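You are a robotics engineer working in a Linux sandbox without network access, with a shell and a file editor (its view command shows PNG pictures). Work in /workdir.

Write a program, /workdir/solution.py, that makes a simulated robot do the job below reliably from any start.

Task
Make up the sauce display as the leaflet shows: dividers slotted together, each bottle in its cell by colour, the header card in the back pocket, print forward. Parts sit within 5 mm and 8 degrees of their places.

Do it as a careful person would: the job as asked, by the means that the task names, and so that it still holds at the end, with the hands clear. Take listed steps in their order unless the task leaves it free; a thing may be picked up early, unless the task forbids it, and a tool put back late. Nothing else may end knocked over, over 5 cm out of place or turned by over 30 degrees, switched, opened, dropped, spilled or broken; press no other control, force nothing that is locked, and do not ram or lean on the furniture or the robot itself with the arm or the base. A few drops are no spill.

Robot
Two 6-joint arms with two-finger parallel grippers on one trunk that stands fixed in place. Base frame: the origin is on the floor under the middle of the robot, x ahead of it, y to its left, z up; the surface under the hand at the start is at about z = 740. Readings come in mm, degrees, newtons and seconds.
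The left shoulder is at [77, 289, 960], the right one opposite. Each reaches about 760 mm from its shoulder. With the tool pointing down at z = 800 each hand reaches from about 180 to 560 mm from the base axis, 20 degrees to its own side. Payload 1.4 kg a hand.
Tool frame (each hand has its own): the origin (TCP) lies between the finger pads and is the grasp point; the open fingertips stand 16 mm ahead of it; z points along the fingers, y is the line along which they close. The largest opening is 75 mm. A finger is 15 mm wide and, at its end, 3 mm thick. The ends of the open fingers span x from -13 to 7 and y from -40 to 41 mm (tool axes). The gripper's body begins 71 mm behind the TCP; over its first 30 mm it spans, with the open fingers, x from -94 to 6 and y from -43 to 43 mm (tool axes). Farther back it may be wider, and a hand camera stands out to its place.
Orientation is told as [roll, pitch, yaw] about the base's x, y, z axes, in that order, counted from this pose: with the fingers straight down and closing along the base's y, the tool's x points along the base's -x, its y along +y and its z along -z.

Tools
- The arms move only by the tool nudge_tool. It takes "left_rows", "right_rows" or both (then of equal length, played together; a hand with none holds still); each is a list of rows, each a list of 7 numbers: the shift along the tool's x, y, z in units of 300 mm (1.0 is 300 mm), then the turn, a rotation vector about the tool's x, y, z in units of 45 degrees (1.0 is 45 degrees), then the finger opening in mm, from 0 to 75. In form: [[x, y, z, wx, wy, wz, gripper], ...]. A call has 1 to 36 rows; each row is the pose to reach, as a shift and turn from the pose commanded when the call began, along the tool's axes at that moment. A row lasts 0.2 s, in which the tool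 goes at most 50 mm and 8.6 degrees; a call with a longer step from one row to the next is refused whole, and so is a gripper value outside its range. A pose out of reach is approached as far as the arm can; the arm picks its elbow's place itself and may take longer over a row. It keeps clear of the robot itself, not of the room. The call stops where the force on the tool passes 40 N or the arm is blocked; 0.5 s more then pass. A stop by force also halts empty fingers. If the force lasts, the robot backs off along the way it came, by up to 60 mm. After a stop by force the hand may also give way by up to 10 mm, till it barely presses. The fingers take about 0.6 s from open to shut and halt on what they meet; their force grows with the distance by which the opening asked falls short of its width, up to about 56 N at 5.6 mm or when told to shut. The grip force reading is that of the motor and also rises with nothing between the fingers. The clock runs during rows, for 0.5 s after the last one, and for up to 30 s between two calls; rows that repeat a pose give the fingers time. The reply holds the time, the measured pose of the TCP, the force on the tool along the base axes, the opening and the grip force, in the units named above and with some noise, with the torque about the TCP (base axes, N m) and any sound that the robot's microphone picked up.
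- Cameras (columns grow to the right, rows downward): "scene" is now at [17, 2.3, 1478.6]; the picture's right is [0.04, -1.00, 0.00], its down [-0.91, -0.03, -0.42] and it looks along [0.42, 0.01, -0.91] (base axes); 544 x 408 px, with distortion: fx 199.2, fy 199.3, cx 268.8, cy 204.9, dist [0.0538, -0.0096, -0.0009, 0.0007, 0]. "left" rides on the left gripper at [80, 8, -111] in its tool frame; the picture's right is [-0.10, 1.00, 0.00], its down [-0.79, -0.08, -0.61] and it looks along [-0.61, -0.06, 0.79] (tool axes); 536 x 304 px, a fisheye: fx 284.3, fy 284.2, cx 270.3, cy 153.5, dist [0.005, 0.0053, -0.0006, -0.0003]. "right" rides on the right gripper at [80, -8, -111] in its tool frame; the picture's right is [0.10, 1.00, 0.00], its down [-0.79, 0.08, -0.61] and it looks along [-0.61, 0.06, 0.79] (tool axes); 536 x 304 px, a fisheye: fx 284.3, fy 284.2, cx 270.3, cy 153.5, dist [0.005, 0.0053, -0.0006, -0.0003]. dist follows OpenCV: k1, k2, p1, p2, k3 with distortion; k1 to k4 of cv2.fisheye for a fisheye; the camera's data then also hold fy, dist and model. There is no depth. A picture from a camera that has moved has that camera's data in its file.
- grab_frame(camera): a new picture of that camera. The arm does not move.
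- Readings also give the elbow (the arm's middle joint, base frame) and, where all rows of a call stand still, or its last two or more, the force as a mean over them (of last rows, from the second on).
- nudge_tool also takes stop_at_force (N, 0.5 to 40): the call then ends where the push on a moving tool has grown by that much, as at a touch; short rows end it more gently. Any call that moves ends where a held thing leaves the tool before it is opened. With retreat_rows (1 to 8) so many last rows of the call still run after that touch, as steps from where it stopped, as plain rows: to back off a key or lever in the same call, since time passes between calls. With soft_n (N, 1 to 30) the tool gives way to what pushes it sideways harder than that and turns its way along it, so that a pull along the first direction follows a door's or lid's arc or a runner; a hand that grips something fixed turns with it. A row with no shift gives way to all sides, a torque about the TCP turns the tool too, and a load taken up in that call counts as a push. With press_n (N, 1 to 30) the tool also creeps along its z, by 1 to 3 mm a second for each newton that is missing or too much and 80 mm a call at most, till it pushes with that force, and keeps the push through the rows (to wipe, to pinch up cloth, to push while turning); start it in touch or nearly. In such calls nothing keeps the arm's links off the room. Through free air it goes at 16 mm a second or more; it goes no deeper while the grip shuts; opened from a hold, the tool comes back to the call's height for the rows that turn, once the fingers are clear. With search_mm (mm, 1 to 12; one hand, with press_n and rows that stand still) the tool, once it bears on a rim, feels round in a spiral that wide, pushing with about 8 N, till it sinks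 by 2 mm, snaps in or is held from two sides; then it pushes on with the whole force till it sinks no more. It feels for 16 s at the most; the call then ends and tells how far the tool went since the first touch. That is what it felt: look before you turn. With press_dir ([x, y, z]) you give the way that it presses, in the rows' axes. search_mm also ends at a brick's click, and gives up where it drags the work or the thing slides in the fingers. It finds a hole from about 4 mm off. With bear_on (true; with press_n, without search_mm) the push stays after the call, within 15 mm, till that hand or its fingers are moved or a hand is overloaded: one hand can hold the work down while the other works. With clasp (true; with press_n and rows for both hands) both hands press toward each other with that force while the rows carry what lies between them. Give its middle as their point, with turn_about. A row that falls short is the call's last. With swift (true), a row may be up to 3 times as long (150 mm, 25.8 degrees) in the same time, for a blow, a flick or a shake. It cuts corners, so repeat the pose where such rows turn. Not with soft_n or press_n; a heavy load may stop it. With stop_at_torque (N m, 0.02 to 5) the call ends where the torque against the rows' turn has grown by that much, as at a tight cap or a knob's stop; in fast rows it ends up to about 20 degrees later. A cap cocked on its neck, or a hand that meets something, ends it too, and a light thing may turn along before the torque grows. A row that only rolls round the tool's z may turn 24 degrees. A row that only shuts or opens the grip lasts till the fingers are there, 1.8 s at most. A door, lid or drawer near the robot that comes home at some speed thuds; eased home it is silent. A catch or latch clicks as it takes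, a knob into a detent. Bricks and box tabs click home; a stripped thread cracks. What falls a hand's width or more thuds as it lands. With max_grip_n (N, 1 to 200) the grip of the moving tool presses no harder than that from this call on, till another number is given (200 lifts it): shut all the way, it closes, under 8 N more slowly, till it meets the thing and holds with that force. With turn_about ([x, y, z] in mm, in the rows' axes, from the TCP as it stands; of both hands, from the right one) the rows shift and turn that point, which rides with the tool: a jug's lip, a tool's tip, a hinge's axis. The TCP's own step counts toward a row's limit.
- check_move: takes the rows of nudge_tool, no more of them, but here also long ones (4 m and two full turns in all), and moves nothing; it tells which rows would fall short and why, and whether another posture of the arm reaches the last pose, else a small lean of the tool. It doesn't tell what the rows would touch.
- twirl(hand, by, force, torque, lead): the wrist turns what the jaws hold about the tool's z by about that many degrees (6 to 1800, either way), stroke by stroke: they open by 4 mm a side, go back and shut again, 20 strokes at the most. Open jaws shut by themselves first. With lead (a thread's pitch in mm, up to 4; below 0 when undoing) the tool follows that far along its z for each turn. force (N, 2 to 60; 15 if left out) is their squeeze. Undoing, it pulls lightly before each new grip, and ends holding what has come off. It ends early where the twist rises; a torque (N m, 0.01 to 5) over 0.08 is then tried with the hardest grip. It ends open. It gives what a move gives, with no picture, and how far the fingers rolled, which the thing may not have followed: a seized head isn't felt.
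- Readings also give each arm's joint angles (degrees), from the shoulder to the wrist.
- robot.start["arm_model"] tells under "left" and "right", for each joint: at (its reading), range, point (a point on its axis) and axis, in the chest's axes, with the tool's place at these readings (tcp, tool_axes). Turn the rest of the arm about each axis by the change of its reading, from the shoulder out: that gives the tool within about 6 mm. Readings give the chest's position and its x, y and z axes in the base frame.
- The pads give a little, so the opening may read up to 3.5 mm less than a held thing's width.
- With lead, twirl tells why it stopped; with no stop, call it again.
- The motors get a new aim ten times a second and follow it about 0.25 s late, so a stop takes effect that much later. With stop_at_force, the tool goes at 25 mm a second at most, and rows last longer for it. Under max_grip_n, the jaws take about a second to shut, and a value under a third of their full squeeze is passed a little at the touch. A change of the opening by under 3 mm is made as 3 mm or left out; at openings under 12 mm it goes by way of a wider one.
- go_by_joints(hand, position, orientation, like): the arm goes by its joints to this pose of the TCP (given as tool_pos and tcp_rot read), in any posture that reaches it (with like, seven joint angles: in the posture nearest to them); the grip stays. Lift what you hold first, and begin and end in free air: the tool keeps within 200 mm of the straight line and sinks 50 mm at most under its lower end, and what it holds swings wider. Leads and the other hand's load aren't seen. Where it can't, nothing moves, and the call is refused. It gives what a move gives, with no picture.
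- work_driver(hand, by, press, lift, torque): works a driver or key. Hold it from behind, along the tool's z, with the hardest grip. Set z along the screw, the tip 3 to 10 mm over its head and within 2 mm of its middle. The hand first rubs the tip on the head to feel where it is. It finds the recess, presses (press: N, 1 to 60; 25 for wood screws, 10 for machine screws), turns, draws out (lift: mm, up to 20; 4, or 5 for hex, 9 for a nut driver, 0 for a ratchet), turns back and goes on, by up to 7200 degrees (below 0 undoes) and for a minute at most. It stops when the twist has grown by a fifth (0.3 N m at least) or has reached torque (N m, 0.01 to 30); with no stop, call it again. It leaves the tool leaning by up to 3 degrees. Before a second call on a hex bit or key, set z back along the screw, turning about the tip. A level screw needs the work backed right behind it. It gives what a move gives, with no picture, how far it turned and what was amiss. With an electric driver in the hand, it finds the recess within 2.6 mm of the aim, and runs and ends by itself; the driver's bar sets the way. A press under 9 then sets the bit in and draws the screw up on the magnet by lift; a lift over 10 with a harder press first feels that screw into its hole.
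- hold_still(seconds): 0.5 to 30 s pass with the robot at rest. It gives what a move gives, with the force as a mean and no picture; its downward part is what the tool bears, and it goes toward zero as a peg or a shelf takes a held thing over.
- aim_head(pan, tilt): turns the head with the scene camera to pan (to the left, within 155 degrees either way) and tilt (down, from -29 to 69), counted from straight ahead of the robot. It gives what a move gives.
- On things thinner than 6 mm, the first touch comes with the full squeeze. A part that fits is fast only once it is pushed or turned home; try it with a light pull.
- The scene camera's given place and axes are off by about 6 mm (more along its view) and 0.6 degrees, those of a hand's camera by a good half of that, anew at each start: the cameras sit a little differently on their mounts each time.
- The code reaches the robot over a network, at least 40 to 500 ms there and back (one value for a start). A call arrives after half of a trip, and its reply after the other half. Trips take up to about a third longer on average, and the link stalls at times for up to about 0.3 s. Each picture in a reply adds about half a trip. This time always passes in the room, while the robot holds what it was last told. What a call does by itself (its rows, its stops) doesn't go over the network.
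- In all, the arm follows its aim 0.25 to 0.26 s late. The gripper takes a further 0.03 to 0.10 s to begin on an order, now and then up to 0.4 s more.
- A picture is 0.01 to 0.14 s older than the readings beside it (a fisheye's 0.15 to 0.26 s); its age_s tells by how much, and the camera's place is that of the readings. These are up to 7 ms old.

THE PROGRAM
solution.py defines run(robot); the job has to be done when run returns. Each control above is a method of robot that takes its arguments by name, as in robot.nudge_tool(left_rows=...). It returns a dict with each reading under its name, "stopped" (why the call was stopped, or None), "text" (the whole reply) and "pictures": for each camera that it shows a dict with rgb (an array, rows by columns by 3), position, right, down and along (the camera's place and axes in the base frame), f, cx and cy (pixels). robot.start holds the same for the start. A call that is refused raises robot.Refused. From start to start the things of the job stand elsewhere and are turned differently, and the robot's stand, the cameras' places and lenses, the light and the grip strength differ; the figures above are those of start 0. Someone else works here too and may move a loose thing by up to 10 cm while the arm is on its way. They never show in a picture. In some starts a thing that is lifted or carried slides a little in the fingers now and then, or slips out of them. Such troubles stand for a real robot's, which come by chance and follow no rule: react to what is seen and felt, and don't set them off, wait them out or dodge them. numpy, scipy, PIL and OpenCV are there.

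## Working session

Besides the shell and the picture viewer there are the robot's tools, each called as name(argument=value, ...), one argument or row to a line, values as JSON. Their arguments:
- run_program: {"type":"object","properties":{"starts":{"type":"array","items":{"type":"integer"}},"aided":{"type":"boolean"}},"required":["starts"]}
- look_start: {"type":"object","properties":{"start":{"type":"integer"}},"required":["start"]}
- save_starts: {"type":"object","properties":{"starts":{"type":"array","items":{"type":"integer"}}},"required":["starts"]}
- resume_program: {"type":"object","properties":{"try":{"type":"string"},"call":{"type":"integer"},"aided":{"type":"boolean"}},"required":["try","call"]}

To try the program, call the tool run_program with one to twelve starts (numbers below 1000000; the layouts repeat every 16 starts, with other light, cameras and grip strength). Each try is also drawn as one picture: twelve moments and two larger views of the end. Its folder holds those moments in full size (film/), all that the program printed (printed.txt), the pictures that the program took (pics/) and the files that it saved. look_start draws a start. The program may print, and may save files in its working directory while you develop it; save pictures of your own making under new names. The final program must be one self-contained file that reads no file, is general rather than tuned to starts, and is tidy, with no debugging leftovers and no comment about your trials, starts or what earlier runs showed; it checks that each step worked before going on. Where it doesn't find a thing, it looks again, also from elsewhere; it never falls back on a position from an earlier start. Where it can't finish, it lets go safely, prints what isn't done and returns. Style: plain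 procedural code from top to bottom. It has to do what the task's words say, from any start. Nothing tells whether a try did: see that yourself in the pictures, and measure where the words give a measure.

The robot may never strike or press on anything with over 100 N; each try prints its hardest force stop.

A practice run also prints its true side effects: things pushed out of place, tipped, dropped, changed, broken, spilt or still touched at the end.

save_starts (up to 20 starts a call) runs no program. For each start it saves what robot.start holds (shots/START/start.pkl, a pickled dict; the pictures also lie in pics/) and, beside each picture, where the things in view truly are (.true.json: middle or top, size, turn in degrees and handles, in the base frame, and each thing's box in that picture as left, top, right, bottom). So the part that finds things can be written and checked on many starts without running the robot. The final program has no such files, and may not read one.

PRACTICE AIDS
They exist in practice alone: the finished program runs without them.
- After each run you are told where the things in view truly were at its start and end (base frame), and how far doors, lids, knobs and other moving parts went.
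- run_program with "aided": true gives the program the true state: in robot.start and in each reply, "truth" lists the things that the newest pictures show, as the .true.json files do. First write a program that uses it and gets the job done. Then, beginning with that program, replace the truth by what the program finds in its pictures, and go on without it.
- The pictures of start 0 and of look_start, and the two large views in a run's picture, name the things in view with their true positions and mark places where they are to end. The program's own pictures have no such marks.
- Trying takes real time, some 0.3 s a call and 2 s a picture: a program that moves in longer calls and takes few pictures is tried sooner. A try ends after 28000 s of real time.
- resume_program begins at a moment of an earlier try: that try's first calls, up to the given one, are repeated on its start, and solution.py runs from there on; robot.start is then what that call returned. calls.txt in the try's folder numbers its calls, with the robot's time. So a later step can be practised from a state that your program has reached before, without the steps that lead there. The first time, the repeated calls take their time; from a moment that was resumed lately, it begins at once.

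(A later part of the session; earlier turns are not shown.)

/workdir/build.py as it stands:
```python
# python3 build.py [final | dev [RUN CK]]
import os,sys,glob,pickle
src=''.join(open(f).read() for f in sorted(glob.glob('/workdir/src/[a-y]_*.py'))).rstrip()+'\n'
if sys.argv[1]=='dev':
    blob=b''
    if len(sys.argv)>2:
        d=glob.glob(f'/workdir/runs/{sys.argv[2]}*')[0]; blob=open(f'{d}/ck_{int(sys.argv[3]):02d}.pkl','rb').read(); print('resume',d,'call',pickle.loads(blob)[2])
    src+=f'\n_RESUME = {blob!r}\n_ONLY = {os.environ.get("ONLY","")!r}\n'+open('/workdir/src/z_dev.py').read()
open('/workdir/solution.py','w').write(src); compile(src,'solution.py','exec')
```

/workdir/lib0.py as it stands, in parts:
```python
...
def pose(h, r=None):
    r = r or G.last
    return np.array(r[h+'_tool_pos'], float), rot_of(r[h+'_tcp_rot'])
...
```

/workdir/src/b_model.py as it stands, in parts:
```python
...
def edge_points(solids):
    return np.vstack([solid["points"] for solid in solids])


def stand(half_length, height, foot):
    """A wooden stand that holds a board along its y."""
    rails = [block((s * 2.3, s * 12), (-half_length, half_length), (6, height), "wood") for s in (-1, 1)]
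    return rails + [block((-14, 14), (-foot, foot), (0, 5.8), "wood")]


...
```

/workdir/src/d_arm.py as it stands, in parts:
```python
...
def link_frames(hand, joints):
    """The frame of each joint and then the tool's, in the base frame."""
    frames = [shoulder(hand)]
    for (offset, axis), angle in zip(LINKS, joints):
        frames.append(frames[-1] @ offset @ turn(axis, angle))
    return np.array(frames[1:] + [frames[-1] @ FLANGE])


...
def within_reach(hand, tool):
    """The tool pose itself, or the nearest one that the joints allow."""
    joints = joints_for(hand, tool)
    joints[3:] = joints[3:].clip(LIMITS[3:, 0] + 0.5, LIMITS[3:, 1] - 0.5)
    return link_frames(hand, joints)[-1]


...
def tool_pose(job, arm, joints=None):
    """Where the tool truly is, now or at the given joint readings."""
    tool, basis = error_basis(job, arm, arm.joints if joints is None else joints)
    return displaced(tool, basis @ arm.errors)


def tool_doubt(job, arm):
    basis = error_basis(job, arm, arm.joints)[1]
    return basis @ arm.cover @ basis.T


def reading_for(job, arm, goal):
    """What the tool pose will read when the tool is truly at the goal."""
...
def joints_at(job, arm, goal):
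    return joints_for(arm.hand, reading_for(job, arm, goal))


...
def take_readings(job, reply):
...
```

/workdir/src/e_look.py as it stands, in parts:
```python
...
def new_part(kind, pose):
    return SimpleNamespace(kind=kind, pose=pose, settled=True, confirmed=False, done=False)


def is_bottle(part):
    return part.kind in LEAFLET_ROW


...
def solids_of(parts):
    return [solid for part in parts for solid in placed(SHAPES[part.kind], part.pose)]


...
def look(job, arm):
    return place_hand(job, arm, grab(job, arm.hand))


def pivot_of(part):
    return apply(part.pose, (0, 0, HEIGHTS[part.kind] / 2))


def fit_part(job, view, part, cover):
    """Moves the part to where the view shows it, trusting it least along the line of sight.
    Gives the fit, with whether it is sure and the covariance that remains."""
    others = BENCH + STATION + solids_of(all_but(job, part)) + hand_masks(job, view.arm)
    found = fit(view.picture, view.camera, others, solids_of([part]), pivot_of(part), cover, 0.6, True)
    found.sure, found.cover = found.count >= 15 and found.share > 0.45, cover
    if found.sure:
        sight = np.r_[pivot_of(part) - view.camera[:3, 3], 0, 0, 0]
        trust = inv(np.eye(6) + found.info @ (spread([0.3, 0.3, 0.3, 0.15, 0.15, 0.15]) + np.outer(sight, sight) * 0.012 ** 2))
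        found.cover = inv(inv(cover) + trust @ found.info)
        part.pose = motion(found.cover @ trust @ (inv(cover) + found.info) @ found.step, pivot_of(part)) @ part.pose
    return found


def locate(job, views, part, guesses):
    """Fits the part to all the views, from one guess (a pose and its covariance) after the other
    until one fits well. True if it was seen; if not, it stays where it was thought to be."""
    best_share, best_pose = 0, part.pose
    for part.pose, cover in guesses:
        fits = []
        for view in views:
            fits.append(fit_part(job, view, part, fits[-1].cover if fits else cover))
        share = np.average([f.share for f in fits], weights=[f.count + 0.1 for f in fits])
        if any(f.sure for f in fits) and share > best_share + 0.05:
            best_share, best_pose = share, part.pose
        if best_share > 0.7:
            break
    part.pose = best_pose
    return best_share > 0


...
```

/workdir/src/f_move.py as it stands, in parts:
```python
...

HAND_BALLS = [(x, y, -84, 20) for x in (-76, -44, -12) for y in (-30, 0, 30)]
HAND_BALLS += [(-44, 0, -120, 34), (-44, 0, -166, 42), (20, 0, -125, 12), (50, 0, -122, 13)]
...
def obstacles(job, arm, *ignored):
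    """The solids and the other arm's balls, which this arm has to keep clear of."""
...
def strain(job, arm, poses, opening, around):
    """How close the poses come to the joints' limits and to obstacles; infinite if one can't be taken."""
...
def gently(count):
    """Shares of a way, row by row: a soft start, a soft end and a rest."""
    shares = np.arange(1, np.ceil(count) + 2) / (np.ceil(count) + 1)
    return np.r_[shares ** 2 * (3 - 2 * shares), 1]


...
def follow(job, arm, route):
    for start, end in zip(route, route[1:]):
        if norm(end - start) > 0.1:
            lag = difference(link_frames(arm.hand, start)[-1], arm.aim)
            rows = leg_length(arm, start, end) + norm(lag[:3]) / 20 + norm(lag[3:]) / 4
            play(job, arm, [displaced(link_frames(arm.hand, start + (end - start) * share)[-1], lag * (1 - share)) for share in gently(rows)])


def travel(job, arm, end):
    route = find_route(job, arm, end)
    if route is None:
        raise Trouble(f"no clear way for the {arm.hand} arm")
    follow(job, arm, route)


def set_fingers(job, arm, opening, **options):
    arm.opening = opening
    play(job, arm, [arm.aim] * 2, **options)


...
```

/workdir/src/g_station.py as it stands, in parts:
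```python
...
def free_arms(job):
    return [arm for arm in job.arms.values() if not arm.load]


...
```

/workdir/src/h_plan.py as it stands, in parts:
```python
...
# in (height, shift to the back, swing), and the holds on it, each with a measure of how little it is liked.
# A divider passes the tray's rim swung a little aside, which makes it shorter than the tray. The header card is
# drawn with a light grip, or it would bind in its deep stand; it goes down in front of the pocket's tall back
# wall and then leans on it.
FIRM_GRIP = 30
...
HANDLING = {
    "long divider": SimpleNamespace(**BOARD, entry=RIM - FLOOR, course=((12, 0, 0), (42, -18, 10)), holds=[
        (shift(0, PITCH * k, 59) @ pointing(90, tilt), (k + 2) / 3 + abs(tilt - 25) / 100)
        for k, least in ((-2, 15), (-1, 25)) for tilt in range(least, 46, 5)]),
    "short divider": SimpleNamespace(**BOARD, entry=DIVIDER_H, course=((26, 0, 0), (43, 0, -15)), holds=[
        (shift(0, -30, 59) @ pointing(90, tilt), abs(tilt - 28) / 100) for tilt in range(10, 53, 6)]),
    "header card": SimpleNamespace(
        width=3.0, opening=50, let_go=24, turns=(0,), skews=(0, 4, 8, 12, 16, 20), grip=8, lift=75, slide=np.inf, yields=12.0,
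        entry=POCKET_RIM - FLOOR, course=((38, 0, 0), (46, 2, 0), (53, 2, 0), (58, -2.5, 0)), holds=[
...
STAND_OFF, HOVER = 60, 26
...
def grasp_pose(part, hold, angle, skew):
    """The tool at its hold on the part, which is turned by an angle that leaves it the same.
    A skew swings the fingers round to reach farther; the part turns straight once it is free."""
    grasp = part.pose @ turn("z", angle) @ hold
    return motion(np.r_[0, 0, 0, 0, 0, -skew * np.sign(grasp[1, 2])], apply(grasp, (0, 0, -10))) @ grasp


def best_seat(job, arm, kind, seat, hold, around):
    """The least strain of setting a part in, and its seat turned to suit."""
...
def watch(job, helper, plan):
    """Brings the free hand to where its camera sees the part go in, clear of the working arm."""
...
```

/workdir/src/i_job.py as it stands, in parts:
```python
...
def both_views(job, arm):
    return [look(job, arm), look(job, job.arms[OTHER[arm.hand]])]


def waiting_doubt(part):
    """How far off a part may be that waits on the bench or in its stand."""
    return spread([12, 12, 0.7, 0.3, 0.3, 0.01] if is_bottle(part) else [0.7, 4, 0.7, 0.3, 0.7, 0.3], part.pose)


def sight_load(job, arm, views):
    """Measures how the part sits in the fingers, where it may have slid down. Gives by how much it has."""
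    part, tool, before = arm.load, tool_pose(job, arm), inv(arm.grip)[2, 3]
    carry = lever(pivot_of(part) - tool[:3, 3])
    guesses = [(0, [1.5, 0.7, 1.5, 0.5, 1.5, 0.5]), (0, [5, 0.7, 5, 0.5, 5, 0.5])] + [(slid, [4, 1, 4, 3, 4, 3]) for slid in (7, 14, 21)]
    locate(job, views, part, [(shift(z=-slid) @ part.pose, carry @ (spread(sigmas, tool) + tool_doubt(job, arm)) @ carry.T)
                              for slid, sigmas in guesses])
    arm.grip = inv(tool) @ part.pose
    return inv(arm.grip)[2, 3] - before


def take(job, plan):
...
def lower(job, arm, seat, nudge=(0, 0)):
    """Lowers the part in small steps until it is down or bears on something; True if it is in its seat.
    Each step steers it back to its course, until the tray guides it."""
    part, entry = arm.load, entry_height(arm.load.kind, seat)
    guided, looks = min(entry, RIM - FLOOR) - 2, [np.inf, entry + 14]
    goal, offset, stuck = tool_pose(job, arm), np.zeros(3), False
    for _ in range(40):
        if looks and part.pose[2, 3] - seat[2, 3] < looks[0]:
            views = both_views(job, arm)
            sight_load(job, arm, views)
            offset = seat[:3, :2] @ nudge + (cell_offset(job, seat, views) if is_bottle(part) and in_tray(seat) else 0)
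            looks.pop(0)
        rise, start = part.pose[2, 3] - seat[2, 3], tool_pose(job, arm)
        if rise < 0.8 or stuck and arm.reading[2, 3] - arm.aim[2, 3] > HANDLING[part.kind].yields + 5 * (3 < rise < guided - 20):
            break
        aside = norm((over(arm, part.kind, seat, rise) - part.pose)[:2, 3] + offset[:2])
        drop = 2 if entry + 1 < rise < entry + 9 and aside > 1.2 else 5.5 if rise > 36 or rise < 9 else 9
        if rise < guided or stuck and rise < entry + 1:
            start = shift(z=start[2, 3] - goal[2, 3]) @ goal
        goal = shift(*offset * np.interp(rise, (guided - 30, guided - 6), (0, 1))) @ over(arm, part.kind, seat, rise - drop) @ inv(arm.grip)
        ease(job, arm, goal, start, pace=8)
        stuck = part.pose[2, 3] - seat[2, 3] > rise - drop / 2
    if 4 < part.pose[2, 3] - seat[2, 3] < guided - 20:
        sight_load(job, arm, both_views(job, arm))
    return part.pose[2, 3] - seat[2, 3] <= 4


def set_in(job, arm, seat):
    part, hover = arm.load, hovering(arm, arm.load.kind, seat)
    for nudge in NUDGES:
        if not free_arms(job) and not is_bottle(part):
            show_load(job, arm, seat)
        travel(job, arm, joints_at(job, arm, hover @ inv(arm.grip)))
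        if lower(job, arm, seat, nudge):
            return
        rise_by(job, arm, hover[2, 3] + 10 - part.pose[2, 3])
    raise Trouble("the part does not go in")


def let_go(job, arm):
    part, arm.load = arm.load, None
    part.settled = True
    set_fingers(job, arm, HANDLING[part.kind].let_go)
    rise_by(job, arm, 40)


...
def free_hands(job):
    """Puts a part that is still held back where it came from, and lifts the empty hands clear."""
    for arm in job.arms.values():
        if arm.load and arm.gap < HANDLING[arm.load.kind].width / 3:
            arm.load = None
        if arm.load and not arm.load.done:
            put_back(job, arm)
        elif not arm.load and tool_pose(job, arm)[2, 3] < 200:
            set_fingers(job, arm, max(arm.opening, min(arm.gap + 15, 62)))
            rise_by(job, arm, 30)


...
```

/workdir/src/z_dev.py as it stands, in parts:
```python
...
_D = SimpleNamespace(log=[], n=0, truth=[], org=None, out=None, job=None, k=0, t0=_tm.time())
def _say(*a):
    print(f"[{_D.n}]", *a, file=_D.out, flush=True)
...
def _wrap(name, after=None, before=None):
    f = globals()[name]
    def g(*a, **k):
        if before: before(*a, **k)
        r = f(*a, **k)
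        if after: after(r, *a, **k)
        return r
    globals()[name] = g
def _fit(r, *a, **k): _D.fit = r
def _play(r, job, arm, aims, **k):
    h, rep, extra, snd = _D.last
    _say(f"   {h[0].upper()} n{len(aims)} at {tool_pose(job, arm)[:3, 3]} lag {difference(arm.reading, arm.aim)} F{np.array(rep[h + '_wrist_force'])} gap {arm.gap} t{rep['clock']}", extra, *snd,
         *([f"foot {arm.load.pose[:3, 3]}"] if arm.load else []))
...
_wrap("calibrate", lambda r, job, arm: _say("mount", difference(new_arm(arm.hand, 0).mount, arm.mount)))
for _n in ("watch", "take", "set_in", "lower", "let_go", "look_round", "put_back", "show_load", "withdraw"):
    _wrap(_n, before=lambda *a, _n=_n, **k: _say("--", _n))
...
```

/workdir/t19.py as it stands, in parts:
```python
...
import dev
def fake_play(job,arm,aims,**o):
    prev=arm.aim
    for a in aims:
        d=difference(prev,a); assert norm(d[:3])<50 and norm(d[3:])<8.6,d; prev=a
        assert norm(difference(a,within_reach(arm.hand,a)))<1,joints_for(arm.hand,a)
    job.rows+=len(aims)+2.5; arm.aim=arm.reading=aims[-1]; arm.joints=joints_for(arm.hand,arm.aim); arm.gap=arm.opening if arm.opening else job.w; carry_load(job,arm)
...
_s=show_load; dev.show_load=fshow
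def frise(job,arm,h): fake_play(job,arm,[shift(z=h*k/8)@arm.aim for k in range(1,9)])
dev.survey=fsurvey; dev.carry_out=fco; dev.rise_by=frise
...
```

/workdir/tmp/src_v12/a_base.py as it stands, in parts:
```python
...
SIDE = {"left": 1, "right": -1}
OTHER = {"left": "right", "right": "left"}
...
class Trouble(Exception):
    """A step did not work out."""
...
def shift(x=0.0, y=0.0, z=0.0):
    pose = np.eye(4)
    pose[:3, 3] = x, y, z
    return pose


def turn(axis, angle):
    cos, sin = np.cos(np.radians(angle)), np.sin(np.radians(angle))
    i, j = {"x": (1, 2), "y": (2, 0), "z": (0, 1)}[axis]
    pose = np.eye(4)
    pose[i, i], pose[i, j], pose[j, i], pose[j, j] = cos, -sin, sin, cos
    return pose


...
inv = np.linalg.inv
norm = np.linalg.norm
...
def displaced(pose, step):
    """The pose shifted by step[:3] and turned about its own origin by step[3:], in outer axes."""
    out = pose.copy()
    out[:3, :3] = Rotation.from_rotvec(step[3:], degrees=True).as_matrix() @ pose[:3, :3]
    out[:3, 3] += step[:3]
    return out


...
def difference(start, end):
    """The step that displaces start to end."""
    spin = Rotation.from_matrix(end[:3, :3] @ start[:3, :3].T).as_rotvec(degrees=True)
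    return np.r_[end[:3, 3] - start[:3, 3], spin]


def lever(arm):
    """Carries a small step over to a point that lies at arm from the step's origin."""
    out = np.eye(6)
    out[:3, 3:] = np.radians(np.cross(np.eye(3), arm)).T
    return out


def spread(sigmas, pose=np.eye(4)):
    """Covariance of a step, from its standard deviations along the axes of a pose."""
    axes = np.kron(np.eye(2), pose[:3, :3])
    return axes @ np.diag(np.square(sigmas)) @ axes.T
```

View /workdir/tmp/o.png

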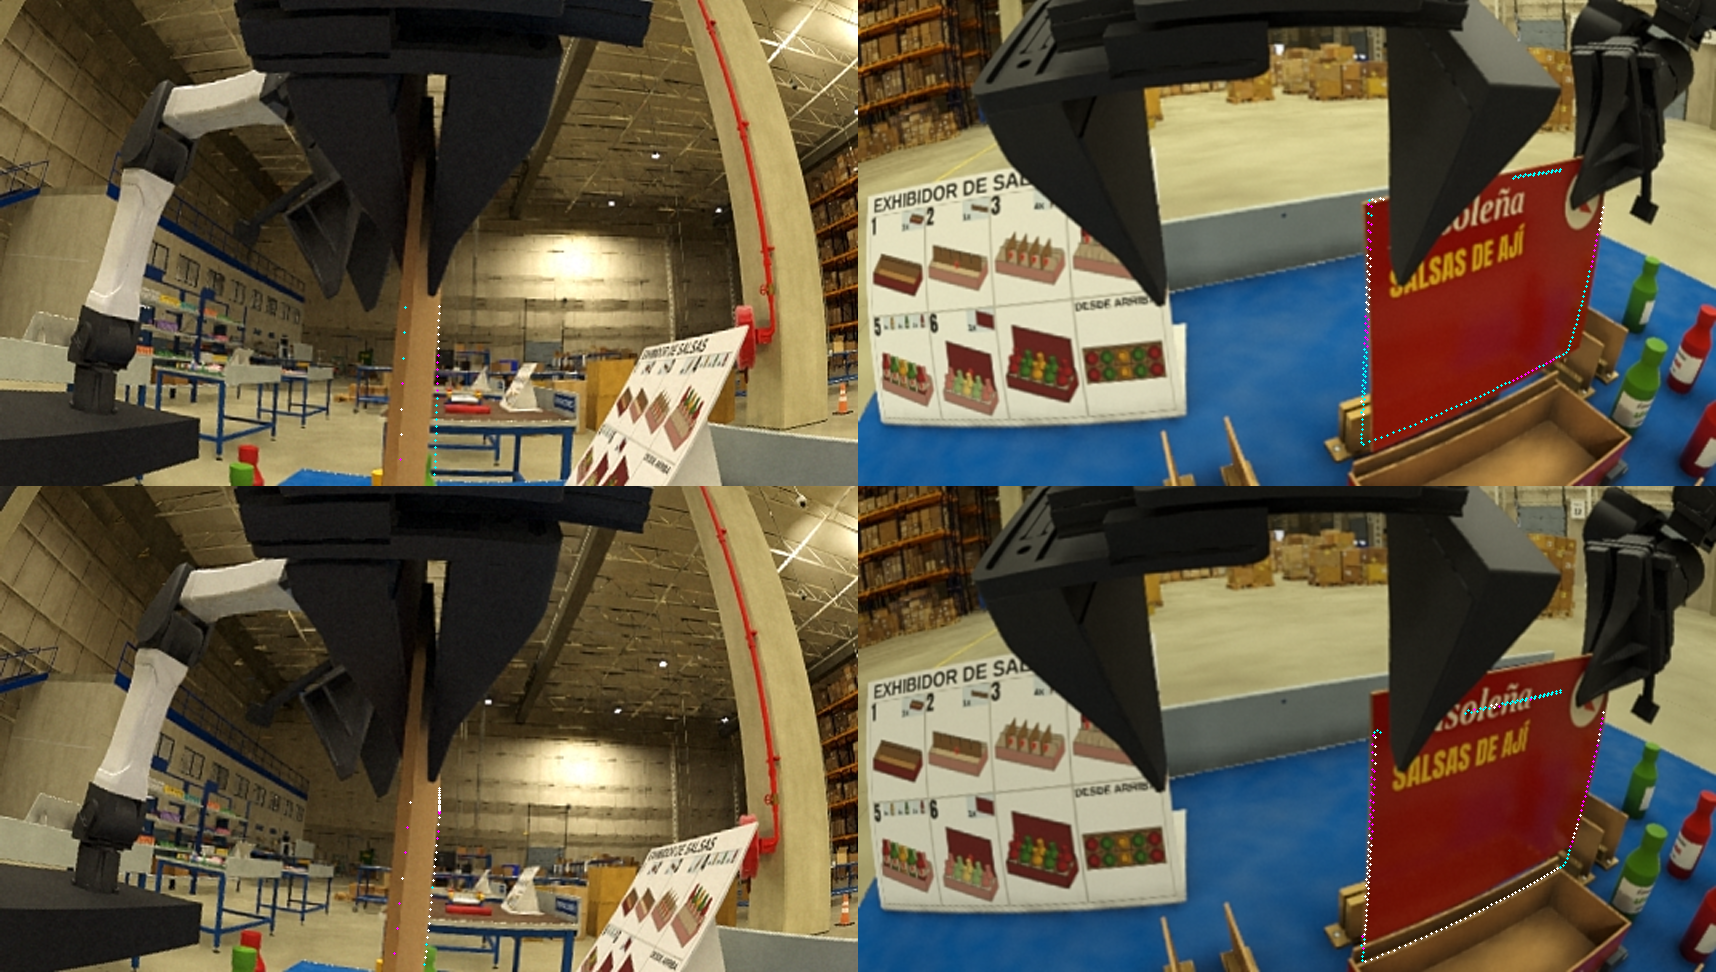

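```bash
cd /workdir; cp -r src tmp/src_v14; cat > ed.py <<'E'
def sub(f,a,b,n=1):
    f='/workdir/src/'+[x for x in __import__('os').listdir('/workdir/src') if x.startswith(f)][0]
    s=open(f).read(); assert s.count(a)>=1,(f,a); open(f,'w').write(s.replace(a,b) if n==0 else s.replace(a,b,n))
def func(f,name,new):
    import re
    f='/workdir/src/'+[x for x in __import__('os').listdir('/workdir/src') if x.startswith(f)][0]
    s=open(f).read(); m=re.search(r'^def '+name+r'\(.*?(?=^\S|\Z)',s[s.index('def '+name+'('):].replace('def '+name+'(','def '+name+'(',1),re.S|re.M)
    i=s.index('\ndef '+name+'(')+1; m=re.search(r'\n\n\n(?=\S)|\n*\Z',s[i:]); j=i+m.start()
    open(f,'w').write(s[:i]+new.strip('\n')+s[j:] if new.strip() else s[:i]+s[j+3:])
E
python3 - <<'E'
from ed import *
func('f','play','''
def play(job, moves, **options):
    """Sends arms through commanded poses. Each move is an arm and its poses."""
    for first in range(0, len(moves[0][1]), 36):
        batches = [(arm, [within_reach(arm.hand, aim) for aim in aims[first:first + 36]]) for arm, aims in moves]
        rows = {arm.hand + "_rows": [[*(difference(np.eye(4), inv(arm.aim) @ aim) / ROW_UNITS).tolist(), float(arm.opening)] for aim in aims]
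                for arm, aims in batches}
        try:
            reply = job.robot.nudge_tool(**rows, **options)
        except job.robot.Refused as refusal:
            raise Trouble(f"a move was refused: {refusal}")
        take_readings(job, reply)
        why = reply["stopped"] or ("out of reach" in reply["text"] and "out of reach")
        for arm, aims in batches:
            arm.aim = arm.reading if why else aims[-1]
        if why:
            raise Trouble(f"a move ended early: {why}")
''')
sub('f','HAND_BALLS = [(x','ROW_UNITS = np.repeat([300, 45], 3)\nHAND_BALLS = [(x')
func('f','ease','''
def glide(job, steps, pace=20):
    """Moves the aim of each arm straight by its step."""
    shares = gently(max(max(norm(step[:3]) / pace, norm(step[3:]) / 4) for _, step in steps))
    play(job, [(arm, [displaced(arm.aim, step * share) for share in shares]) for arm, step in steps])


def step_to(job, arm, goal):
    """The step that takes the tool from where it is to the goal, and so makes up for the arm's lag."""
    return arm, difference(arm.reading, reading_for(job, arm, goal))


def ease(job, arm, goal):
    glide(job, [step_to(job, arm, goal)])
''')
func('f','rise_by','''
def rise_by(job, height, *arms):
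    """Goes straight up. The aim starts from where the arm is, and leads it by what friction takes."""
    glide(job, [(arm, difference(arm.aim, shift(z=height + 5) @ arm.reading)) for arm in arms], 12)
''')
sub('f','play(job, arm, [displaced(link_frames(arm.hand, start + (end - start) * share)[-1], lag * (1 - share)) for share in gently(rows)])',
 'aims = [displaced(link_frames(arm.hand, start + (end - start) * share)[-1], lag * (1 - share)) for share in gently(rows)]\n            play(job, [(arm, aims)])')
sub('f','play(job, arm, [arm.aim] * 2, **options)','play(job, [(arm, [arm.aim] * 2)], **options)')

sub('h','''The header card is
# drawn with a light grip, or it would bind in its deep stand; it goes down in front of the pocket's tall back
# wall and then leans on it.''','''The header card
# goes down in front of the pocket's tall back wall and then leans on it.''')
sub('h','skews=(0, 4, 8, 12, 16, 20), grip=8, lift=75,','skews=range(0, 25, 4), grip=10, lift=80,')
sub('h','''A skew swings the fingers round to reach farther; the part turns straight once it is free."""''','''A skew swings the fingers round, to reach farther."""''')
func('h','choose','''
def ways_to_take(job, arm, part, hold, around):
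    """The plans for taking the part by this hold. After a mishap chance has a say, so that another is tried."""
    way, plans = HANDLING[part.kind], []
    for angle, skew in product(way.turns, way.skews):
        grasp = grasp_pose(part, hold, angle, skew)
        cost = strain(job, arm, [grasp, shift(z=way.lift + 5) @ grasp, grasp @ shift(z=-STAND_OFF)], way.opening, around)
        cost += skew / 20 + job.dice.uniform(0, 0.3 * job.mishaps)
        plans.append(SimpleNamespace(cost=cost, arm=arm, part=part, hold=hold, angle=angle, skew=skew))
    return plans


def choose(job, parts, seat):
    """The part, arm and hold that get one of these like parts to the seat with the least strain."""
    plans = [SimpleNamespace(cost=np.inf)]
    for arm, (hold, dislike) in product(free_arms(job), HANDLING[parts[0].kind].holds):
        placing, turned = best_seat(job, arm, parts[0].kind, seat, hold, obstacles(job, arm))
        for part in parts if placing < np.inf else []:
            side = SIDE[arm.hand]
            crossing = 2 * (part.pose[1, 3] * seat[1, 3] < -100) + (part.pose[1, 3] * side < -50) + (seat[1, 3] * side < -10) / 4
            for plan in ways_to_take(job, arm, part, hold, obstacles(job, arm, part)):
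                plan.cost, plan.seat = plan.cost + placing + dislike + crossing, turned
                plans.append(plan)
    return min(plans, key=lambda plan: plan.cost)


def second_hand(job, plan):
    """The other hand's plan for the header card's far end. Held askew by one hand, the card binds in its deep stand."""
    arm = job.arms[OTHER[plan.arm.hand]]
    holds = [hold for hold, _ in HANDLING[plan.part.kind].holds if hold[1, 3] != plan.hold[1, 3]]
    aid = min((p for hold in holds for p in ways_to_take(job, arm, plan.part, hold, obstacles(job, arm, plan.part))), key=lambda p: p.cost)
    if aid.cost == np.inf:
        raise Trouble("the second hand does not reach the card")
    return aid
''')

func('i','sight_load','''
def sight_load(job, arm, views):
    """Measures how the part sits in the fingers, where it may have slid down. Gives by how much it has."""
    part, tool = arm.load, tool_pose(job, arm)
    carry = lever(pivot_of(part) - tool[:3, 3])
    guesses = [(part.pose, [1.5, 0.7, 1.5, 0.5, 1.5, 0.5]), (part.pose, [5, 0.7, 5, 0.5, 5, 0.5])]
    guesses += [(shift(z=-slid) @ tool @ arm.first_grip, [4, 1, 4, 3, 4, 3]) for slid in (0, 7, 14, 21)]
    locate(job, views, part, [(pose, carry @ (spread(sigmas, tool) + tool_doubt(job, arm)) @ carry.T) for pose, sigmas in guesses])
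    arm.grip = inv(tool) @ part.pose
    return inv(arm.grip)[2, 3] - inv(arm.first_grip)[2, 3]
''')
func('i','take','''
def close_in(job, plan):
    """Brings the open fingers round the part, looking at it on the way."""
    arm, part = plan.arm, plan.part
    arm.opening = HANDLING[part.kind].opening
    travel(job, arm, joints_at(job, arm, grasp_pose(part, plan.hold, plan.angle, plan.skew) @ shift(z=-STAND_OFF)))
    for back in (34, 14, 6, 0):
        if back > 10:
            guess = [(part.pose, waiting_doubt(part))]
            if not any(locate(job, [look(job, a)], part, guess) for a in (arm, job.arms[OTHER[arm.hand]])) and not part.confirmed:
                raise Trouble("the part is not where it was")
        ease(job, arm, grasp_pose(part, plan.hold, plan.angle, plan.skew) @ shift(z=-back))


def hand_over(job, plan, aid):
    """Both hands bring the card near the tray, where the first can turn square to it. Then the second lets go."""
    near = new_part(plan.part.kind, shift(16, 0, 84) @ plan.seat)
    glide(job, [step_to(job, plan.arm, near.pose @ plan.hold), step_to(job, aid.arm, grasp_pose(near, aid.hold, 0, aid.skew))], 12)
    set_fingers(job, plan.arm, 0, max_grip_n=FIRM_GRIP)
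    set_fingers(job, aid.arm, HANDLING[near.kind].opening)
    ease(job, aid.arm, tool_pose(job, aid.arm) @ shift(z=-75))
    watch(job, aid.arm, plan)


def take(job, plan):
    """Grips the part, lifts it clear, and checks that it is held well."""
    arm, part, way = plan.arm, plan.part, HANDLING[plan.part.kind]
    plans = [plan, second_hand(job, plan)] if part.kind == "header card" else [plan]
    arms = [each.arm for each in plans]
    for each in plans:
        close_in(job, each)
    for each in plans:
        set_fingers(job, each.arm, 0, max_grip_n=way.grip)
        if not way.width - 2 < each.arm.gap < way.width + 5 + each.skew:
            raise Trouble("the fingers missed the part")
    part.origin, gripped = part.pose @ turn("z", plan.angle), tool_pose(job, arm)
    rise_by(job, way.lift, *arms)
    if max(a.aim[2, 3] - a.reading[2, 3] for a in arms) > 28:
        rise_by(job, gripped[2, 3] - tool_pose(job, arm)[2, 3] - 5, *arms)
        raise Trouble("the part binds where it stands")
    off = difference(np.eye(4), inv(gripped) @ part.origin @ plan.hold)
    arm.grip = arm.first_grip = displaced(np.eye(4), off * (1, 0, 1, 0, 1, 0)) @ inv(plan.hold)
    arm.load, part.pose, part.settled, part.confirmed = part, tool_pose(job, arm) @ arm.grip, False, False
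    if len(plans) > 1:
        hand_over(job, *plans)
    if sight_load(job, arm, both_views(job, arm)) > way.slide:
        raise Trouble("the part has slid in the fingers")
    short = part.origin[2, 3] + way.lift - edge_points(solids_of([part]))[:, 2].min()
    if short > 8 and not is_bottle(part):
        rise_by(job, short, arm)
''')
sub('i','''        ease(job, arm, goal, start, pace=8)
''','''        glide(job, [(arm, difference(reading_for(job, arm, start), reading_for(job, arm, goal)))], 8)
''')
sub('i','''    if 4 < part.pose[2, 3] - seat[2, 3] < guided - 20:
''','''    if (4 if is_bottle(part) else -9) < part.pose[2, 3] - seat[2, 3] < guided - 20:
''')
sub('i','rise_by(job, arm, hover[2, 3] + 10 - part.pose[2, 3])','rise_by(job, hover[2, 3] + 10 - part.pose[2, 3], arm)')
sub('i','rise_by(job, arm, 40)','rise_by(job, 40, arm)')
sub('i','rise_by(job, arm, 30)','rise_by(job, 30, arm)')
sub('e','''        for view in views:
''','''        for view in sorted(views, key=lambda view: not view.sure):
''')
sub('e','share > best_share + 0.05:','share > best_share + 0.08:')
sub('e','pivot_of(part), cover, 0.6, True)','pivot_of(part), cover, 0.7, True)')
sub('z','''def _play(r, job, arm, aims, **k):
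    h, rep, extra, snd = _D.last
    _say(''','''def _play(r, job, moves, **k):
  for arm, aims in moves:
    h, rep, extra, snd = _D.last; h = arm.hand
    _say(''')
sub('z','''for _n in ("watch", "take",''','''_wrap("second_hand", lambda p, *a: _say(f"aid cost {p.cost:.2f} tilt {np.degrees(np.arccos(-p.hold[2, 2])):.0f} skew {p.skew}"))
for _n in ("watch", "take", "hand_over",''')
s=open('t19.py').read()
s=s.replace("def fake_play(job,arm,aims,**o):\n","def fake_play(job,moves,**o):\n  for arm,aims in moves:\n")
s=s.replace("def frise(job,arm,h): fake_play(job,arm,[shift(z=h*k/8)@arm.aim for k in range(1,9)])","def frise(job,h,*arms): fake_play(job,[(arm,[shift(z=h*k/8)@arm.aim for k in range(1,9)]) for arm in arms])\n_sh=second_hand\ndef fsh(job,p):\n    a=_sh(job,p); job.out[-1]+=f'+{np.degrees(np.arccos(-a.hold[2,2])):.0f}s{a.skew}:{a.cost:.1f}'; return a\ndev.second_hand=fsh")
open('t19.py','w').write(s)
E
grep -n "rise_by\|ease(" src/*.py | grep -v "^src/z"; time python3 t19.py 0 1 4 6 8 14 15 9 | cut -c1-420
```

```text
src/f_move.py:94:def ease(job, arm, goal):
src/f_move.py:98:def rise_by(job, height, *arms):
src/i_job.py:37:        ease(job, arm, grasp_pose(part, plan.hold, plan.angle, plan.skew) @ shift(z=-back))
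src/i_job.py:46:    ease(job, aid.arm, tool_pose(job, aid.arm) @ shift(z=-75))
src/i_job.py:62:    rise_by(job, way.lift, *arms)
src/i_job.py:64:        rise_by(job, gripped[2, 3] - tool_pose(job, arm)[2, 3] - 5, *arms)
src/i_job.py:75:        rise_by(job, short, arm)
src/i_job.py:140:        rise_by(job, hover[2, 3] + 10 - part.pose[2, 3], arm)
src/i_job.py:148:    rise_by(job, 40, arm)
src/i_job.py:216:            rise_by(job, 30, arm)
L0 [465.   0.] lL15y-94:0.8v9 sR28:1.9show9 sL22:1.1v9 sR22:1.4v9 sL22:1.5v9 yL32:0.3v7 gL39:0.5v6 gR39:0.5v6 rL32:0.6v8 rR32:0.5v8 yR32:0.4v8 gL25:1.0v8 gR25:0.9v8 rL25:1.0v8 rR25:0.9v8 hL72s8:1.7v9+72s8:0.9v9 [36s, 869s]
L1 [515. 100.] lL15y-94:1.1v9 sR28:2.6show8 sL22:1.4v9 *gR25:0.1NOWATCH sR28:2.4v9 sL22:1.6v9 yL39:0.4v8 gL39:0.9v8 gR46:0.8v6 rL39:0.7v8 rR46:0.8v6 yR46:0.7v8 gL25:0.9v8 gR46:1.0v7 rL25:1.0v8 rR32:1.0v8 hR89s8:1.7v7+77s20:1.5v7 [34s, 930s]
L4 [465. 150.] lL15y-94:1.1v9 sR28:2.2show8 sL28:1.3v9 *yR25:0.3v8 sR34:1.9v9 sL22:1.6v9 yL32:0.3v8 gL32:0.6v8 gR39:1.0v8 rL25:0.7v8 rR46:0.6v6 yR46:1.1v8 gL25:0.9v8 gR39:1.1v7 rL25:0.9v8 rR39:1.0v7 hR89:1.1v7+65s20:1.5v7 [39s, 940s]
L6 [565.   0.] lR40y-47:3.0v8 sL34:2.6show9 sR34:1.2v9 sL34:2.7v9 sR34:1.7v9 yL53:0.7v8 gL46:1.1v8 gR46:1.1v8 rL46:0.9v7 rR46:1.0v7 yR39:0.6v8 gL39:1.0v8 gR32:1.4v8 rL46:1.0v7 rR32:0.9v8 hL89s20:2.7v7+89s20:1.5v7 [29s, 908s]
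L8 [515. 150.] lL15y-94:1.2v9 *rR25:0.1 sR34:2.2show8 sL22:1.6v9 *gR25:0.1v8 sR40:2.2v9 sL22:1.7v9 yL46:0.4v9 gL39:0.7v8 gR53:0.9v6 rL39:0.9v8 rR53:0.8v7 yR53:1.0v8 gL25:0.9v8 gR46:1.0v7 rL25:0.8v8 rR39:1.1v7 hR89s12:1.7v7+77s24:1.7v7 [38s, 970s]
L14 [565. -50.] lR25y-94:2.0v9 sL34:2.0show9 sR34:1.6v9 *rL32:0.2NOWATCH sL34:1.3v9 sR34:2.5v9 yR46:0.6v8 gL53:1.0v8 gR46:1.1v8 rL46:0.9v7 rR39:1.0v8 yL53:0.7v8 gL46:1.1v7 gR32:1.1v8 rL46:1.1v7 rR32:0.9v8 hL89s20:2.6v7+89s20:1.6v7 [32s, 942s]
L15 [465. 100.] lR15y-94:1.0v9 sL34:3.3show9 sR28:1.5v9 sL16:1.5v9 sR22:2.0v9 yL25:0.5v8 gL25:0.6v8 gR39:0.6v6 rL25:0.6v8 rR39:0.6v6 yR39:0.7v8 gL25:0.9v8 gR32:1.0v8 rL25:0.9v8 rR32:1.0v8 hR81:1.3v7+65s16:1.3v7 [33s, 882s]
L9 [515. -50.] lR15y-94:1.0v9 *yL25:0.2 sL34:2.8show8 sR34:1.5v9 sL22:2.1v9 sR22:2.7v9 yR32:0.4v8 gL39:0.8v7 gR39:0.6v8 rL39:0.8v7 rR39:0.7v8 yL39:0.5v8 gL32:1.1v8 gR25:0.9v8 rL46:1.0v7 rR25:0.9v8 hL89s8:1.9v7+81s16:1.3v7 [32s, 916s]
real	2m17.100s
user	4m28.683s
sys	0m2.071s
```

```bash
cd /workdir
python3 build.py dev
```

```text
(no output)
```

run_program(
  starts=[48,49,53,54,56,62],
  aided=true,
)

```text
start 48: the program ran to its end; ended at 202 s after 135 calls; force stops 0; side effects: none; picture: runs/015_start48/film.png
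truly, at the start (base frame, mm): long divider middle [335.0, 0.0, 780.0], turned -90.0 degrees; short divider middle [560.0, 250.0, 780.0], turned 0.0 degrees; short divider middle [560.0, 195.0, 780.0], turned 0.0 degrees; short divider middle [560.0, -195.0, 780.0], turned 0.0 degrees; short divider middle [560.0, -250.0, 780.0], turned 0.0 degrees; header card middle [590.0, 0.0, 838.0], turned -90.0 degrees; red sauce bottle middle [296.0, 321.0, 796.0], turned 138.0 degrees; red sauce bottle middle [453.0, 165.0, 796.0], turned -80.0 degrees; green sauce bottle middle [330.0, 227.0, 796.0], turned 64.0 degrees; green sauce bottle middle [504.0, 392.0, 796.0], turned -19.0 degrees; yellow sauce bottle middle [360.0, -342.0, 796.0], turned 110.0 degrees; yellow sauce bottle middle [468.0, 279.0, 796.0], turned -118.0 degrees; green sauce bottle middle [454.0, -191.0, 796.0], turned -95.0 degrees; green sauce bottle middle [568.0, -394.0, 796.0], turned -22.0 degrees; red sauce bottle middle [358.0, -215.0, 796.0], turned -60.0 degrees; red sauce bottle middle [444.0, -329.0, 796.0], turned 129.0 degrees
truly, at the end (base frame, mm): long divider middle [490.0, 1.0, 776.0], turned -90.0 degrees; short divider middle [560.0, 250.0, 780.0], turned 0.0 degrees; short divider middle [306.0, -39.0, 790.0], turned -1.0 degrees; short divider middle [560.0, -195.0, 780.0], turned 0.0 degrees; short divider middle [560.0, -250.0, 780.0], turned 0.0 degrees; header card middle [590.0, 0.0, 838.0], turned -90.0 degrees; red sauce bottle middle [296.0, 321.0, 796.0], turned 138.0 degrees; red sauce bottle middle [453.0, 165.0, 796.0], turned -80.0 degrees; green sauce bottle middle [330.0, 227.0, 796.0], turned 64.0 degrees; green sauce bottle middle [504.0, 392.0, 796.0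], turned -19.0 degrees; yellow sauce bottle middle [360.0, -342.0, 796.0], turned 110.0 degrees; yellow sauce bottle middle [468.0, 279.0, 796.0], turned -118.0 degrees; green sauce bottle middle [454.0, -191.0, 796.0], turned -95.0 degrees; green sauce bottle middle [568.0, -394.0, 796.0], turned -22.0 degrees; red sauce bottle middle [358.0, -215.0, 796.0], turned -60.0 degrees; red sauce bottle middle [444.0, -329.0, 796.0], turned 129.0 degrees
short divider: a move ended early: out of reach
short divider: a move ended early: out of reach
short divider: a move ended early: out of reach
short divider: a move ended early: out of reach
short divider: a move ended early: out of reach
short divider: a move ended early: out of reach
Stopped: too many mishaps. Not in the tray: short divider, short divider, short divider, short divider, yellow, green, green, red, red, yellow, green, green, red, red, header card

start 49: the program ran to its end; ended at 266 s after 200 calls; force stops 0; side effects: none; picture: runs/015_start49/film.png
truly, at the start (base frame, mm): long divider middle [385.0, 100.0, 780.0], turned -90.0 degrees; short divider middle [610.0, 350.0, 780.0], turned 0.0 degrees; short divider middle [610.0, 295.0, 780.0], turned 0.0 degrees; short divider middle [610.0, -95.0, 780.0], turned 0.0 degrees; short divider middle [610.0, -150.0, 780.0], turned 0.0 degrees; header card middle [640.0, 100.0, 838.0], turned -90.0 degrees; red sauce bottle middle [474.0, 348.0, 796.0], turned -64.0 degrees; red sauce bottle middle [506.0, 263.0, 796.0], turned 13.0 degrees; green sauce bottle middle [364.0, 317.0, 796.0], turned 65.0 degrees; green sauce bottle middle [356.0, 393.0, 796.0], turned 178.0 degrees; yellow sauce bottle middle [399.0, -196.0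, 796.0], turned 3.0 degrees; yellow sauce bottle middle [626.0, 415.0, 796.0], turned 153.0 degrees; green sauce bottle middle [442.0, -79.0, 796.0], turned 85.0 degrees; green sauce bottle middle [603.0, -233.0, 796.0], turned -145.0 degrees; red sauce bottle middle [349.0, -85.0, 796.0], turned -168.0 degrees; red sauce bottle middle [517.0, -102.0, 796.0], turned -72.0 degrees
truly, at the end (base frame, mm): long divider middle [516.0, 101.0, 784.0], turned -90.0 degrees; short divider middle [610.0, 350.0, 780.0], turned 0.0 degrees; short divider middle [610.0, 295.0, 780.0], turned 0.0 degrees; short divider middle [360.0, 80.0, 790.0], turned 0.0 degrees; short divider middle [607.0, -148.0, 780.0], turned 0.0 degrees; header card middle [640.0, 100.0, 838.0], turned -90.0 degrees; red sauce bottle middle [474.0, 348.0, 796.0], turned -64.0 degrees; red sauce bottle middle [506.0, 263.0, 796.0], turned 13.0 degrees; green sauce bottle middle [364.0, 317.0, 796.0], turned 65.0 degrees; green sauce bottle middle [356.0, 393.0, 796.0], turned 178.0 degrees; yellow sauce bottle middle [399.0, -196.0, 796.0], turned 3.0 degrees; yellow sauce bottle middle [626.0, 415.0, 796.0], turned 153.0 degrees; green sauce bottle middle [478.0, -321.0, 796.0], turned 70.0 degrees; green sauce bottle middle [603.0, -233.0, 796.0], turned -145.0 degrees; red sauce bottle middle [349.0, -85.0, 796.0], turned -168.0 degrees; red sauce bottle middle [517.0, -102.0, 796.0], turned -72.0 degrees
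short divider: a move ended early: out of reach
short divider: a move ended early: out of reach
short divider: a move ended early: out of reach
short divider: a move ended early: out of reach
short divider: a move ended early: out of reach
short divider: a move ended early: out of reach
Stopped: too many mishaps. Not in the tray: short divider, short divider, short divider, short divider, yellow, green, green, red, red, yellow, green, green, red, red, header card

start 53: the program ran to its end; ended at 1114 s after 729 calls; force stops 0; side effects: none; picture: runs/015_start53/film.png
truly, at the start (base frame, mm): long divider middle [385.0, 0.0, 780.0], turned -90.0 degrees; short divider middle [610.0, 250.0, 780.0], turned 0.0 degrees; short divider middle [610.0, 195.0, 780.0], turned 0.0 degrees; short divider middle [610.0, -195.0, 780.0], turned 0.0 degrees; short divider middle [610.0, -250.0, 780.0], turned 0.0 degrees; header card middle [640.0, 0.0, 838.0], turned -90.0 degrees; red sauce bottle middle [345.0, 232.0, 796.0], turned 69.0 degrees; red sauce bottle middle [487.0, 163.0, 796.0], turned -155.0 degrees; green sauce bottle middle [380.0, 160.0, 796.0], turned 133.0 degrees; green sauce bottle middle [420.0, 296.0, 796.0], turned 122.0 degrees; yellow sauce bottle middle [415.0, -309.0, 796.0], turned -175.0 degrees; yellow sauce bottle middle [515.0, 304.0, 796.0], turned -47.0 degrees; green sauce bottle middle [515.0, -202.0, 796.0], turned -50.0 degrees; green sauce bottle middle [613.0, -308.0, 796.0], turned -174.0 degrees; red sauce bottle middle [386.0, -187.0, 796.0], turned -77.0 degrees; red sauce bottle middle [511.0, -314.0, 796.0], turned -103.0 degrees
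truly, at the end (base frame, mm): long divider middle [516.0, 0.0, 784.0], turned -90.0 degrees; short divider middle [516.0, 23.0, 784.0], turned 0.0 degrees; short divider middle [516.0, 71.0, 784.0], turned 1.0 degrees; short divider middle [516.0, -24.0, 784.0], turned 2.0 degrees; short divider middle [516.0, -72.0, 784.0], turned 1.0 degrees; header card middle [567.0, -2.0, 842.0], turned -90.0 degrees; red sauce bottle middle [491.0, 94.0, 806.0], turned 69.0 degrees; red sauce bottle middle [538.0, 94.0, 806.0], turned 175.0 degrees; green sauce bottle middle [490.0, 47.0, 806.0], turned 118.0 degrees; green sauce bottle middle [541.0, 45.0, 806.0], turned 32.0 degrees; yellow sauce bottle middle [494.0, 1.0, 806.0], turned -160.0 degrees; yellow sauce bottle middle [540.0, -1.0, 806.0], turned -62.0 degrees; green sauce bottle middle [540.0, -45.0, 806.0], turned -5.0 degrees; green sauce bottle middle [492.0, -47.0, 806.0], turned -129.0 degrees; red sauce bottle middle [491.0, -94.0, 806.0], turned -77.0 degrees; red sauce bottle middle [539.0, -94.0, 806.0], turned -58.0 degrees

start 54: the program ran to its end; ended at 1229 s after 741 calls; force stops 0; side effects: none; picture: runs/015_start54/film.png
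truly, at the start (base frame, mm): long divider middle [435.0, 0.0, 780.0], turned -90.0 degrees; short divider middle [660.0, 250.0, 780.0], turned 0.0 degrees; short divider middle [660.0, 195.0, 780.0], turned 0.0 degrees; short divider middle [660.0, -195.0, 780.0], turned 0.0 degrees; short divider middle [660.0, -250.0, 780.0], turned 0.0 degrees; header card middle [690.0, 0.0, 838.0], turned -90.0 degrees; red sauce bottle middle [394.0, 303.0, 796.0], turned 53.0 degrees; red sauce bottle middle [533.0, 164.0, 796.0], turned -80.0 degrees; green sauce bottle middle [467.0, 169.0, 796.0], turned -64.0 degrees; green sauce bottle middle [534.0, 402.0, 796.0], turned -70.0 degrees; yellow sauce bottle middle [393.0, -307.0, 796.0], turned 13.0 degrees; yellow sauce bottle middle [523.0, 241.0, 796.0], turned -94.0 degrees; green sauce bottle middle [530.0, -181.0, 796.0], turned -136.0 degrees; green sauce bottle middle [522.0, -366.0, 796.0], turned -136.0 degrees; red sauce bottle middle [418.0, -226.0, 796.0], turned -121.0 degrees; red sauce bottle middle [517.0, -302.0, 796.0], turned 90.0 degrees
truly, at the end (base frame, mm): long divider middle [565.0, -1.0, 784.0], turned -90.0 degrees; short divider middle [565.0, 23.0, 784.0], turned 0.0 degrees; short divider middle [565.0, 71.0, 784.0], turned 0.0 degrees; short divider middle [565.0, -25.0, 784.0], turned 1.0 degrees; short divider middle [565.0, -72.0, 784.0], turned 0.0 degrees; header card middle [615.0, -1.0, 842.0], turned -90.0 degrees; red sauce bottle middle [589.0, 94.0, 806.0], turned -22.0 degrees; red sauce bottle middle [541.0, 94.0, 806.0], turned -95.0 degrees; green sauce bottle middle [543.0, 48.0, 806.0], turned -79.0 degrees; green sauce bottle middle [589.0, 46.0, 806.0], turned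 -100.0 degrees; yellow sauce bottle middle [590.0, 1.0, 806.0], turned -1.0 degrees; yellow sauce bottle middle [544.0, -3.0, 806.0], turned -64.0 degrees; green sauce bottle middle [591.0, -46.0, 806.0], turned -76.0 degrees; green sauce bottle middle [542.0, -47.0, 806.0], turned -121.0 degrees; red sauce bottle middle [591.0, -95.0, 806.0], turned -46.0 degrees; red sauce bottle middle [541.0, -96.0, 806.0], turned 134.0 degrees

start 56: the program ran to its end; ended at 517 s after 383 calls; force stops 0; side effects: none; picture: runs/015_start56/film.png
truly, at the start (base frame, mm): long divider middle [385.0, 150.0, 780.0], turned -90.0 degrees; short divider middle [610.0, 400.0, 780.0], turned 0.0 degrees; short divider middle [610.0, 345.0, 780.0], turned 0.0 degrees; short divider middle [610.0, -45.0, 780.0], turned 0.0 degrees; short divider middle [610.0, -100.0, 780.0], turned 0.0 degrees; header card middle [640.0, 150.0, 838.0], turned -90.0 degrees; red sauce bottle middle [457.0, 403.0, 796.0], turned 33.0 degrees; red sauce bottle middle [522.0, 357.0, 796.0], turned -2.0 degrees; green sauce bottle middle [452.0, 324.0, 796.0], turned 87.0 degrees; green sauce bottle middle [362.0, 508.0, 796.0], turned 126.0 degrees; yellow sauce bottle middle [361.0, -152.0, 796.0], turned 150.0 degrees; yellow sauce bottle middle [630.0, 498.0, 796.0], turned -121.0 degrees; green sauce bottle middle [498.0, -44.0, 796.0], turned -87.0 degrees; green sauce bottle middle [581.0, -256.0, 796.0], turned 121.0 degrees; red sauce bottle middle [341.0, 59.0, 796.0], turned 158.0 degrees; red sauce bottle middle [381.0, -57.0, 796.0], turned -62.0 degrees
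truly, at the end (base frame, mm): long divider middle [516.0, 151.0, 784.0], turned -90.0 degrees; short divider middle [516.0, 127.0, 784.0], turned 0.0 degrees; short divider middle [516.0, 222.0, 784.0], turned 0.0 degrees; short divider middle [516.0, 80.0, 784.0], turned 0.0 degrees; short divider middle [617.0, -102.0, 780.0], turned 0.0 degrees; header card middle [640.0, 150.0, 838.0], turned -90.0 degrees; red sauce bottle middle [457.0, 403.0, 796.0], turned 33.0 degrees; red sauce bottle middle [522.0, 357.0, 796.0], turned -2.0 degrees; green sauce bottle middle [452.0, 324.0, 796.0], turned 87.0 degrees; green sauce bottle middle [362.0, 508.0, 796.0], turned 126.0 degrees; yellow sauce bottle middle [361.0, -152.0, 796.0], turned 150.0 degrees; yellow sauce bottle middle [630.0, 498.0, 796.0], turned -121.0 degrees; green sauce bottle middle [498.0, -44.0, 796.0], turned -87.0 degrees; green sauce bottle middle [581.0, -256.0, 796.0], turned 121.0 degrees; red sauce bottle middle [435.0, -271.0, 796.0], turned 99.0 degrees; red sauce bottle middle [381.0, -57.0, 796.0], turned -62.0 degrees
short divider: a move ended early: out of reach
short divider: a move ended early: out of reach
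short divider: the part has slid in the fingers
short divider: no such part is to be seen
short divider: no such part is to be seen
short divider: no such part is to be seen
short divider: no such part is to be seen
short divider: no such part is to be seen
short divider: no such part is to be seen
Stopped: too many mishaps. Not in the tray: short divider, yellow, green, green, red, red, yellow, green, green, red, red, header card

start 62: the program ran to its end; ended at 1657 s after 999 calls; force stops 0; side effects: none; picture: runs/015_start62/film.png
truly, at the start (base frame, mm): long divider middle [435.0, -50.0, 780.0], turned -90.0 degrees; short divider middle [660.0, 200.0, 780.0], turned 0.0 degrees; short divider middle [660.0, 145.0, 780.0], turned 0.0 degrees; short divider middle [660.0, -245.0, 780.0], turned 0.0 degrees; short divider middle [660.0, -300.0, 780.0], turned 0.0 degrees; header card middle [690.0, -50.0, 838.0], turned -90.0 degrees; red sauce bottle middle [429.0, 293.0, 796.0], turned 71.0 degrees; red sauce bottle middle [520.0, 144.0, 796.0], turned -109.0 degrees; green sauce bottle middle [420.0, 175.0, 796.0], turned -178.0 degrees; green sauce bottle middle [502.0, 337.0, 796.0], turned -56.0 degrees; yellow sauce bottle middle [389.0, -361.0, 796.0], turned 92.0 degrees; yellow sauce bottle middle [696.0, 275.0, 796.0], turned 74.0 degrees; green sauce bottle middle [528.0, -246.0, 796.0], turned 159.0 degrees; green sauce bottle middle [540.0, -408.0, 796.0], turned -94.0 degrees; red sauce bottle middle [410.0, -224.0, 796.0], turned -112.0 degrees; red sauce bottle middle [531.0, -326.0, 796.0], turned 102.0 degrees
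truly, at the end (base frame, mm): long divider middle [566.0, -51.0, 784.0], turned -90.0 degrees; short divider middle [565.0, 20.0, 784.0], turned 0.0 degrees; short divider middle [565.0, -27.0, 784.0], turned 0.0 degrees; short divider middle [566.0, -74.0, 784.0], turned 0.0 degrees; short divider middle [566.0, -122.0, 784.0], turned 1.0 degrees; header card middle [627.0, -113.0, 821.0], turned -91.0 degrees; red sauce bottle middle [543.0, 45.0, 806.0], turned -3.0 degrees; red sauce bottle middle [591.0, 42.0, 806.0], turned -169.0 degrees; green sauce bottle middle [591.0, -3.0, 806.0], turned 107.0 degrees; green sauce bottle middle [541.0, -4.0, 806.0], turned -131.0 degrees; yellow sauce bottle middle [591.0, -50.0, 806.0], turned 166.0 degrees; yellow sauce bottle middle [540.0, -49.0, 806.0], turned 44.0 degrees; green sauce bottle middle [589.0, -97.0, 806.0], turned -171.0 degrees; green sauce bottle middle [543.0, -98.0, 806.0], turned -79.0 degrees; red sauce bottle middle [589.0, -143.0, 806.0], turned -97.0 degrees; red sauce bottle middle [544.0, -145.0, 806.0], turned 147.0 degrees
short divider: a move ended early: out of reach
short divider: a move ended early: out of reach
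header card: a move ended early: stopped in row 7 (left hand): the held thing left the tool; the commanded pose is now the measured one
header card: the part does not go in
header card: a move ended early: stopped in row 2 (right hand): the held thing left the tool; the commanded pose is now the measured one
header card: no such part is to be seen
header card: no such part is to be seen
header card: no such part is to be seen
Stopped: too many mishaps. Not in the tray: header card
```

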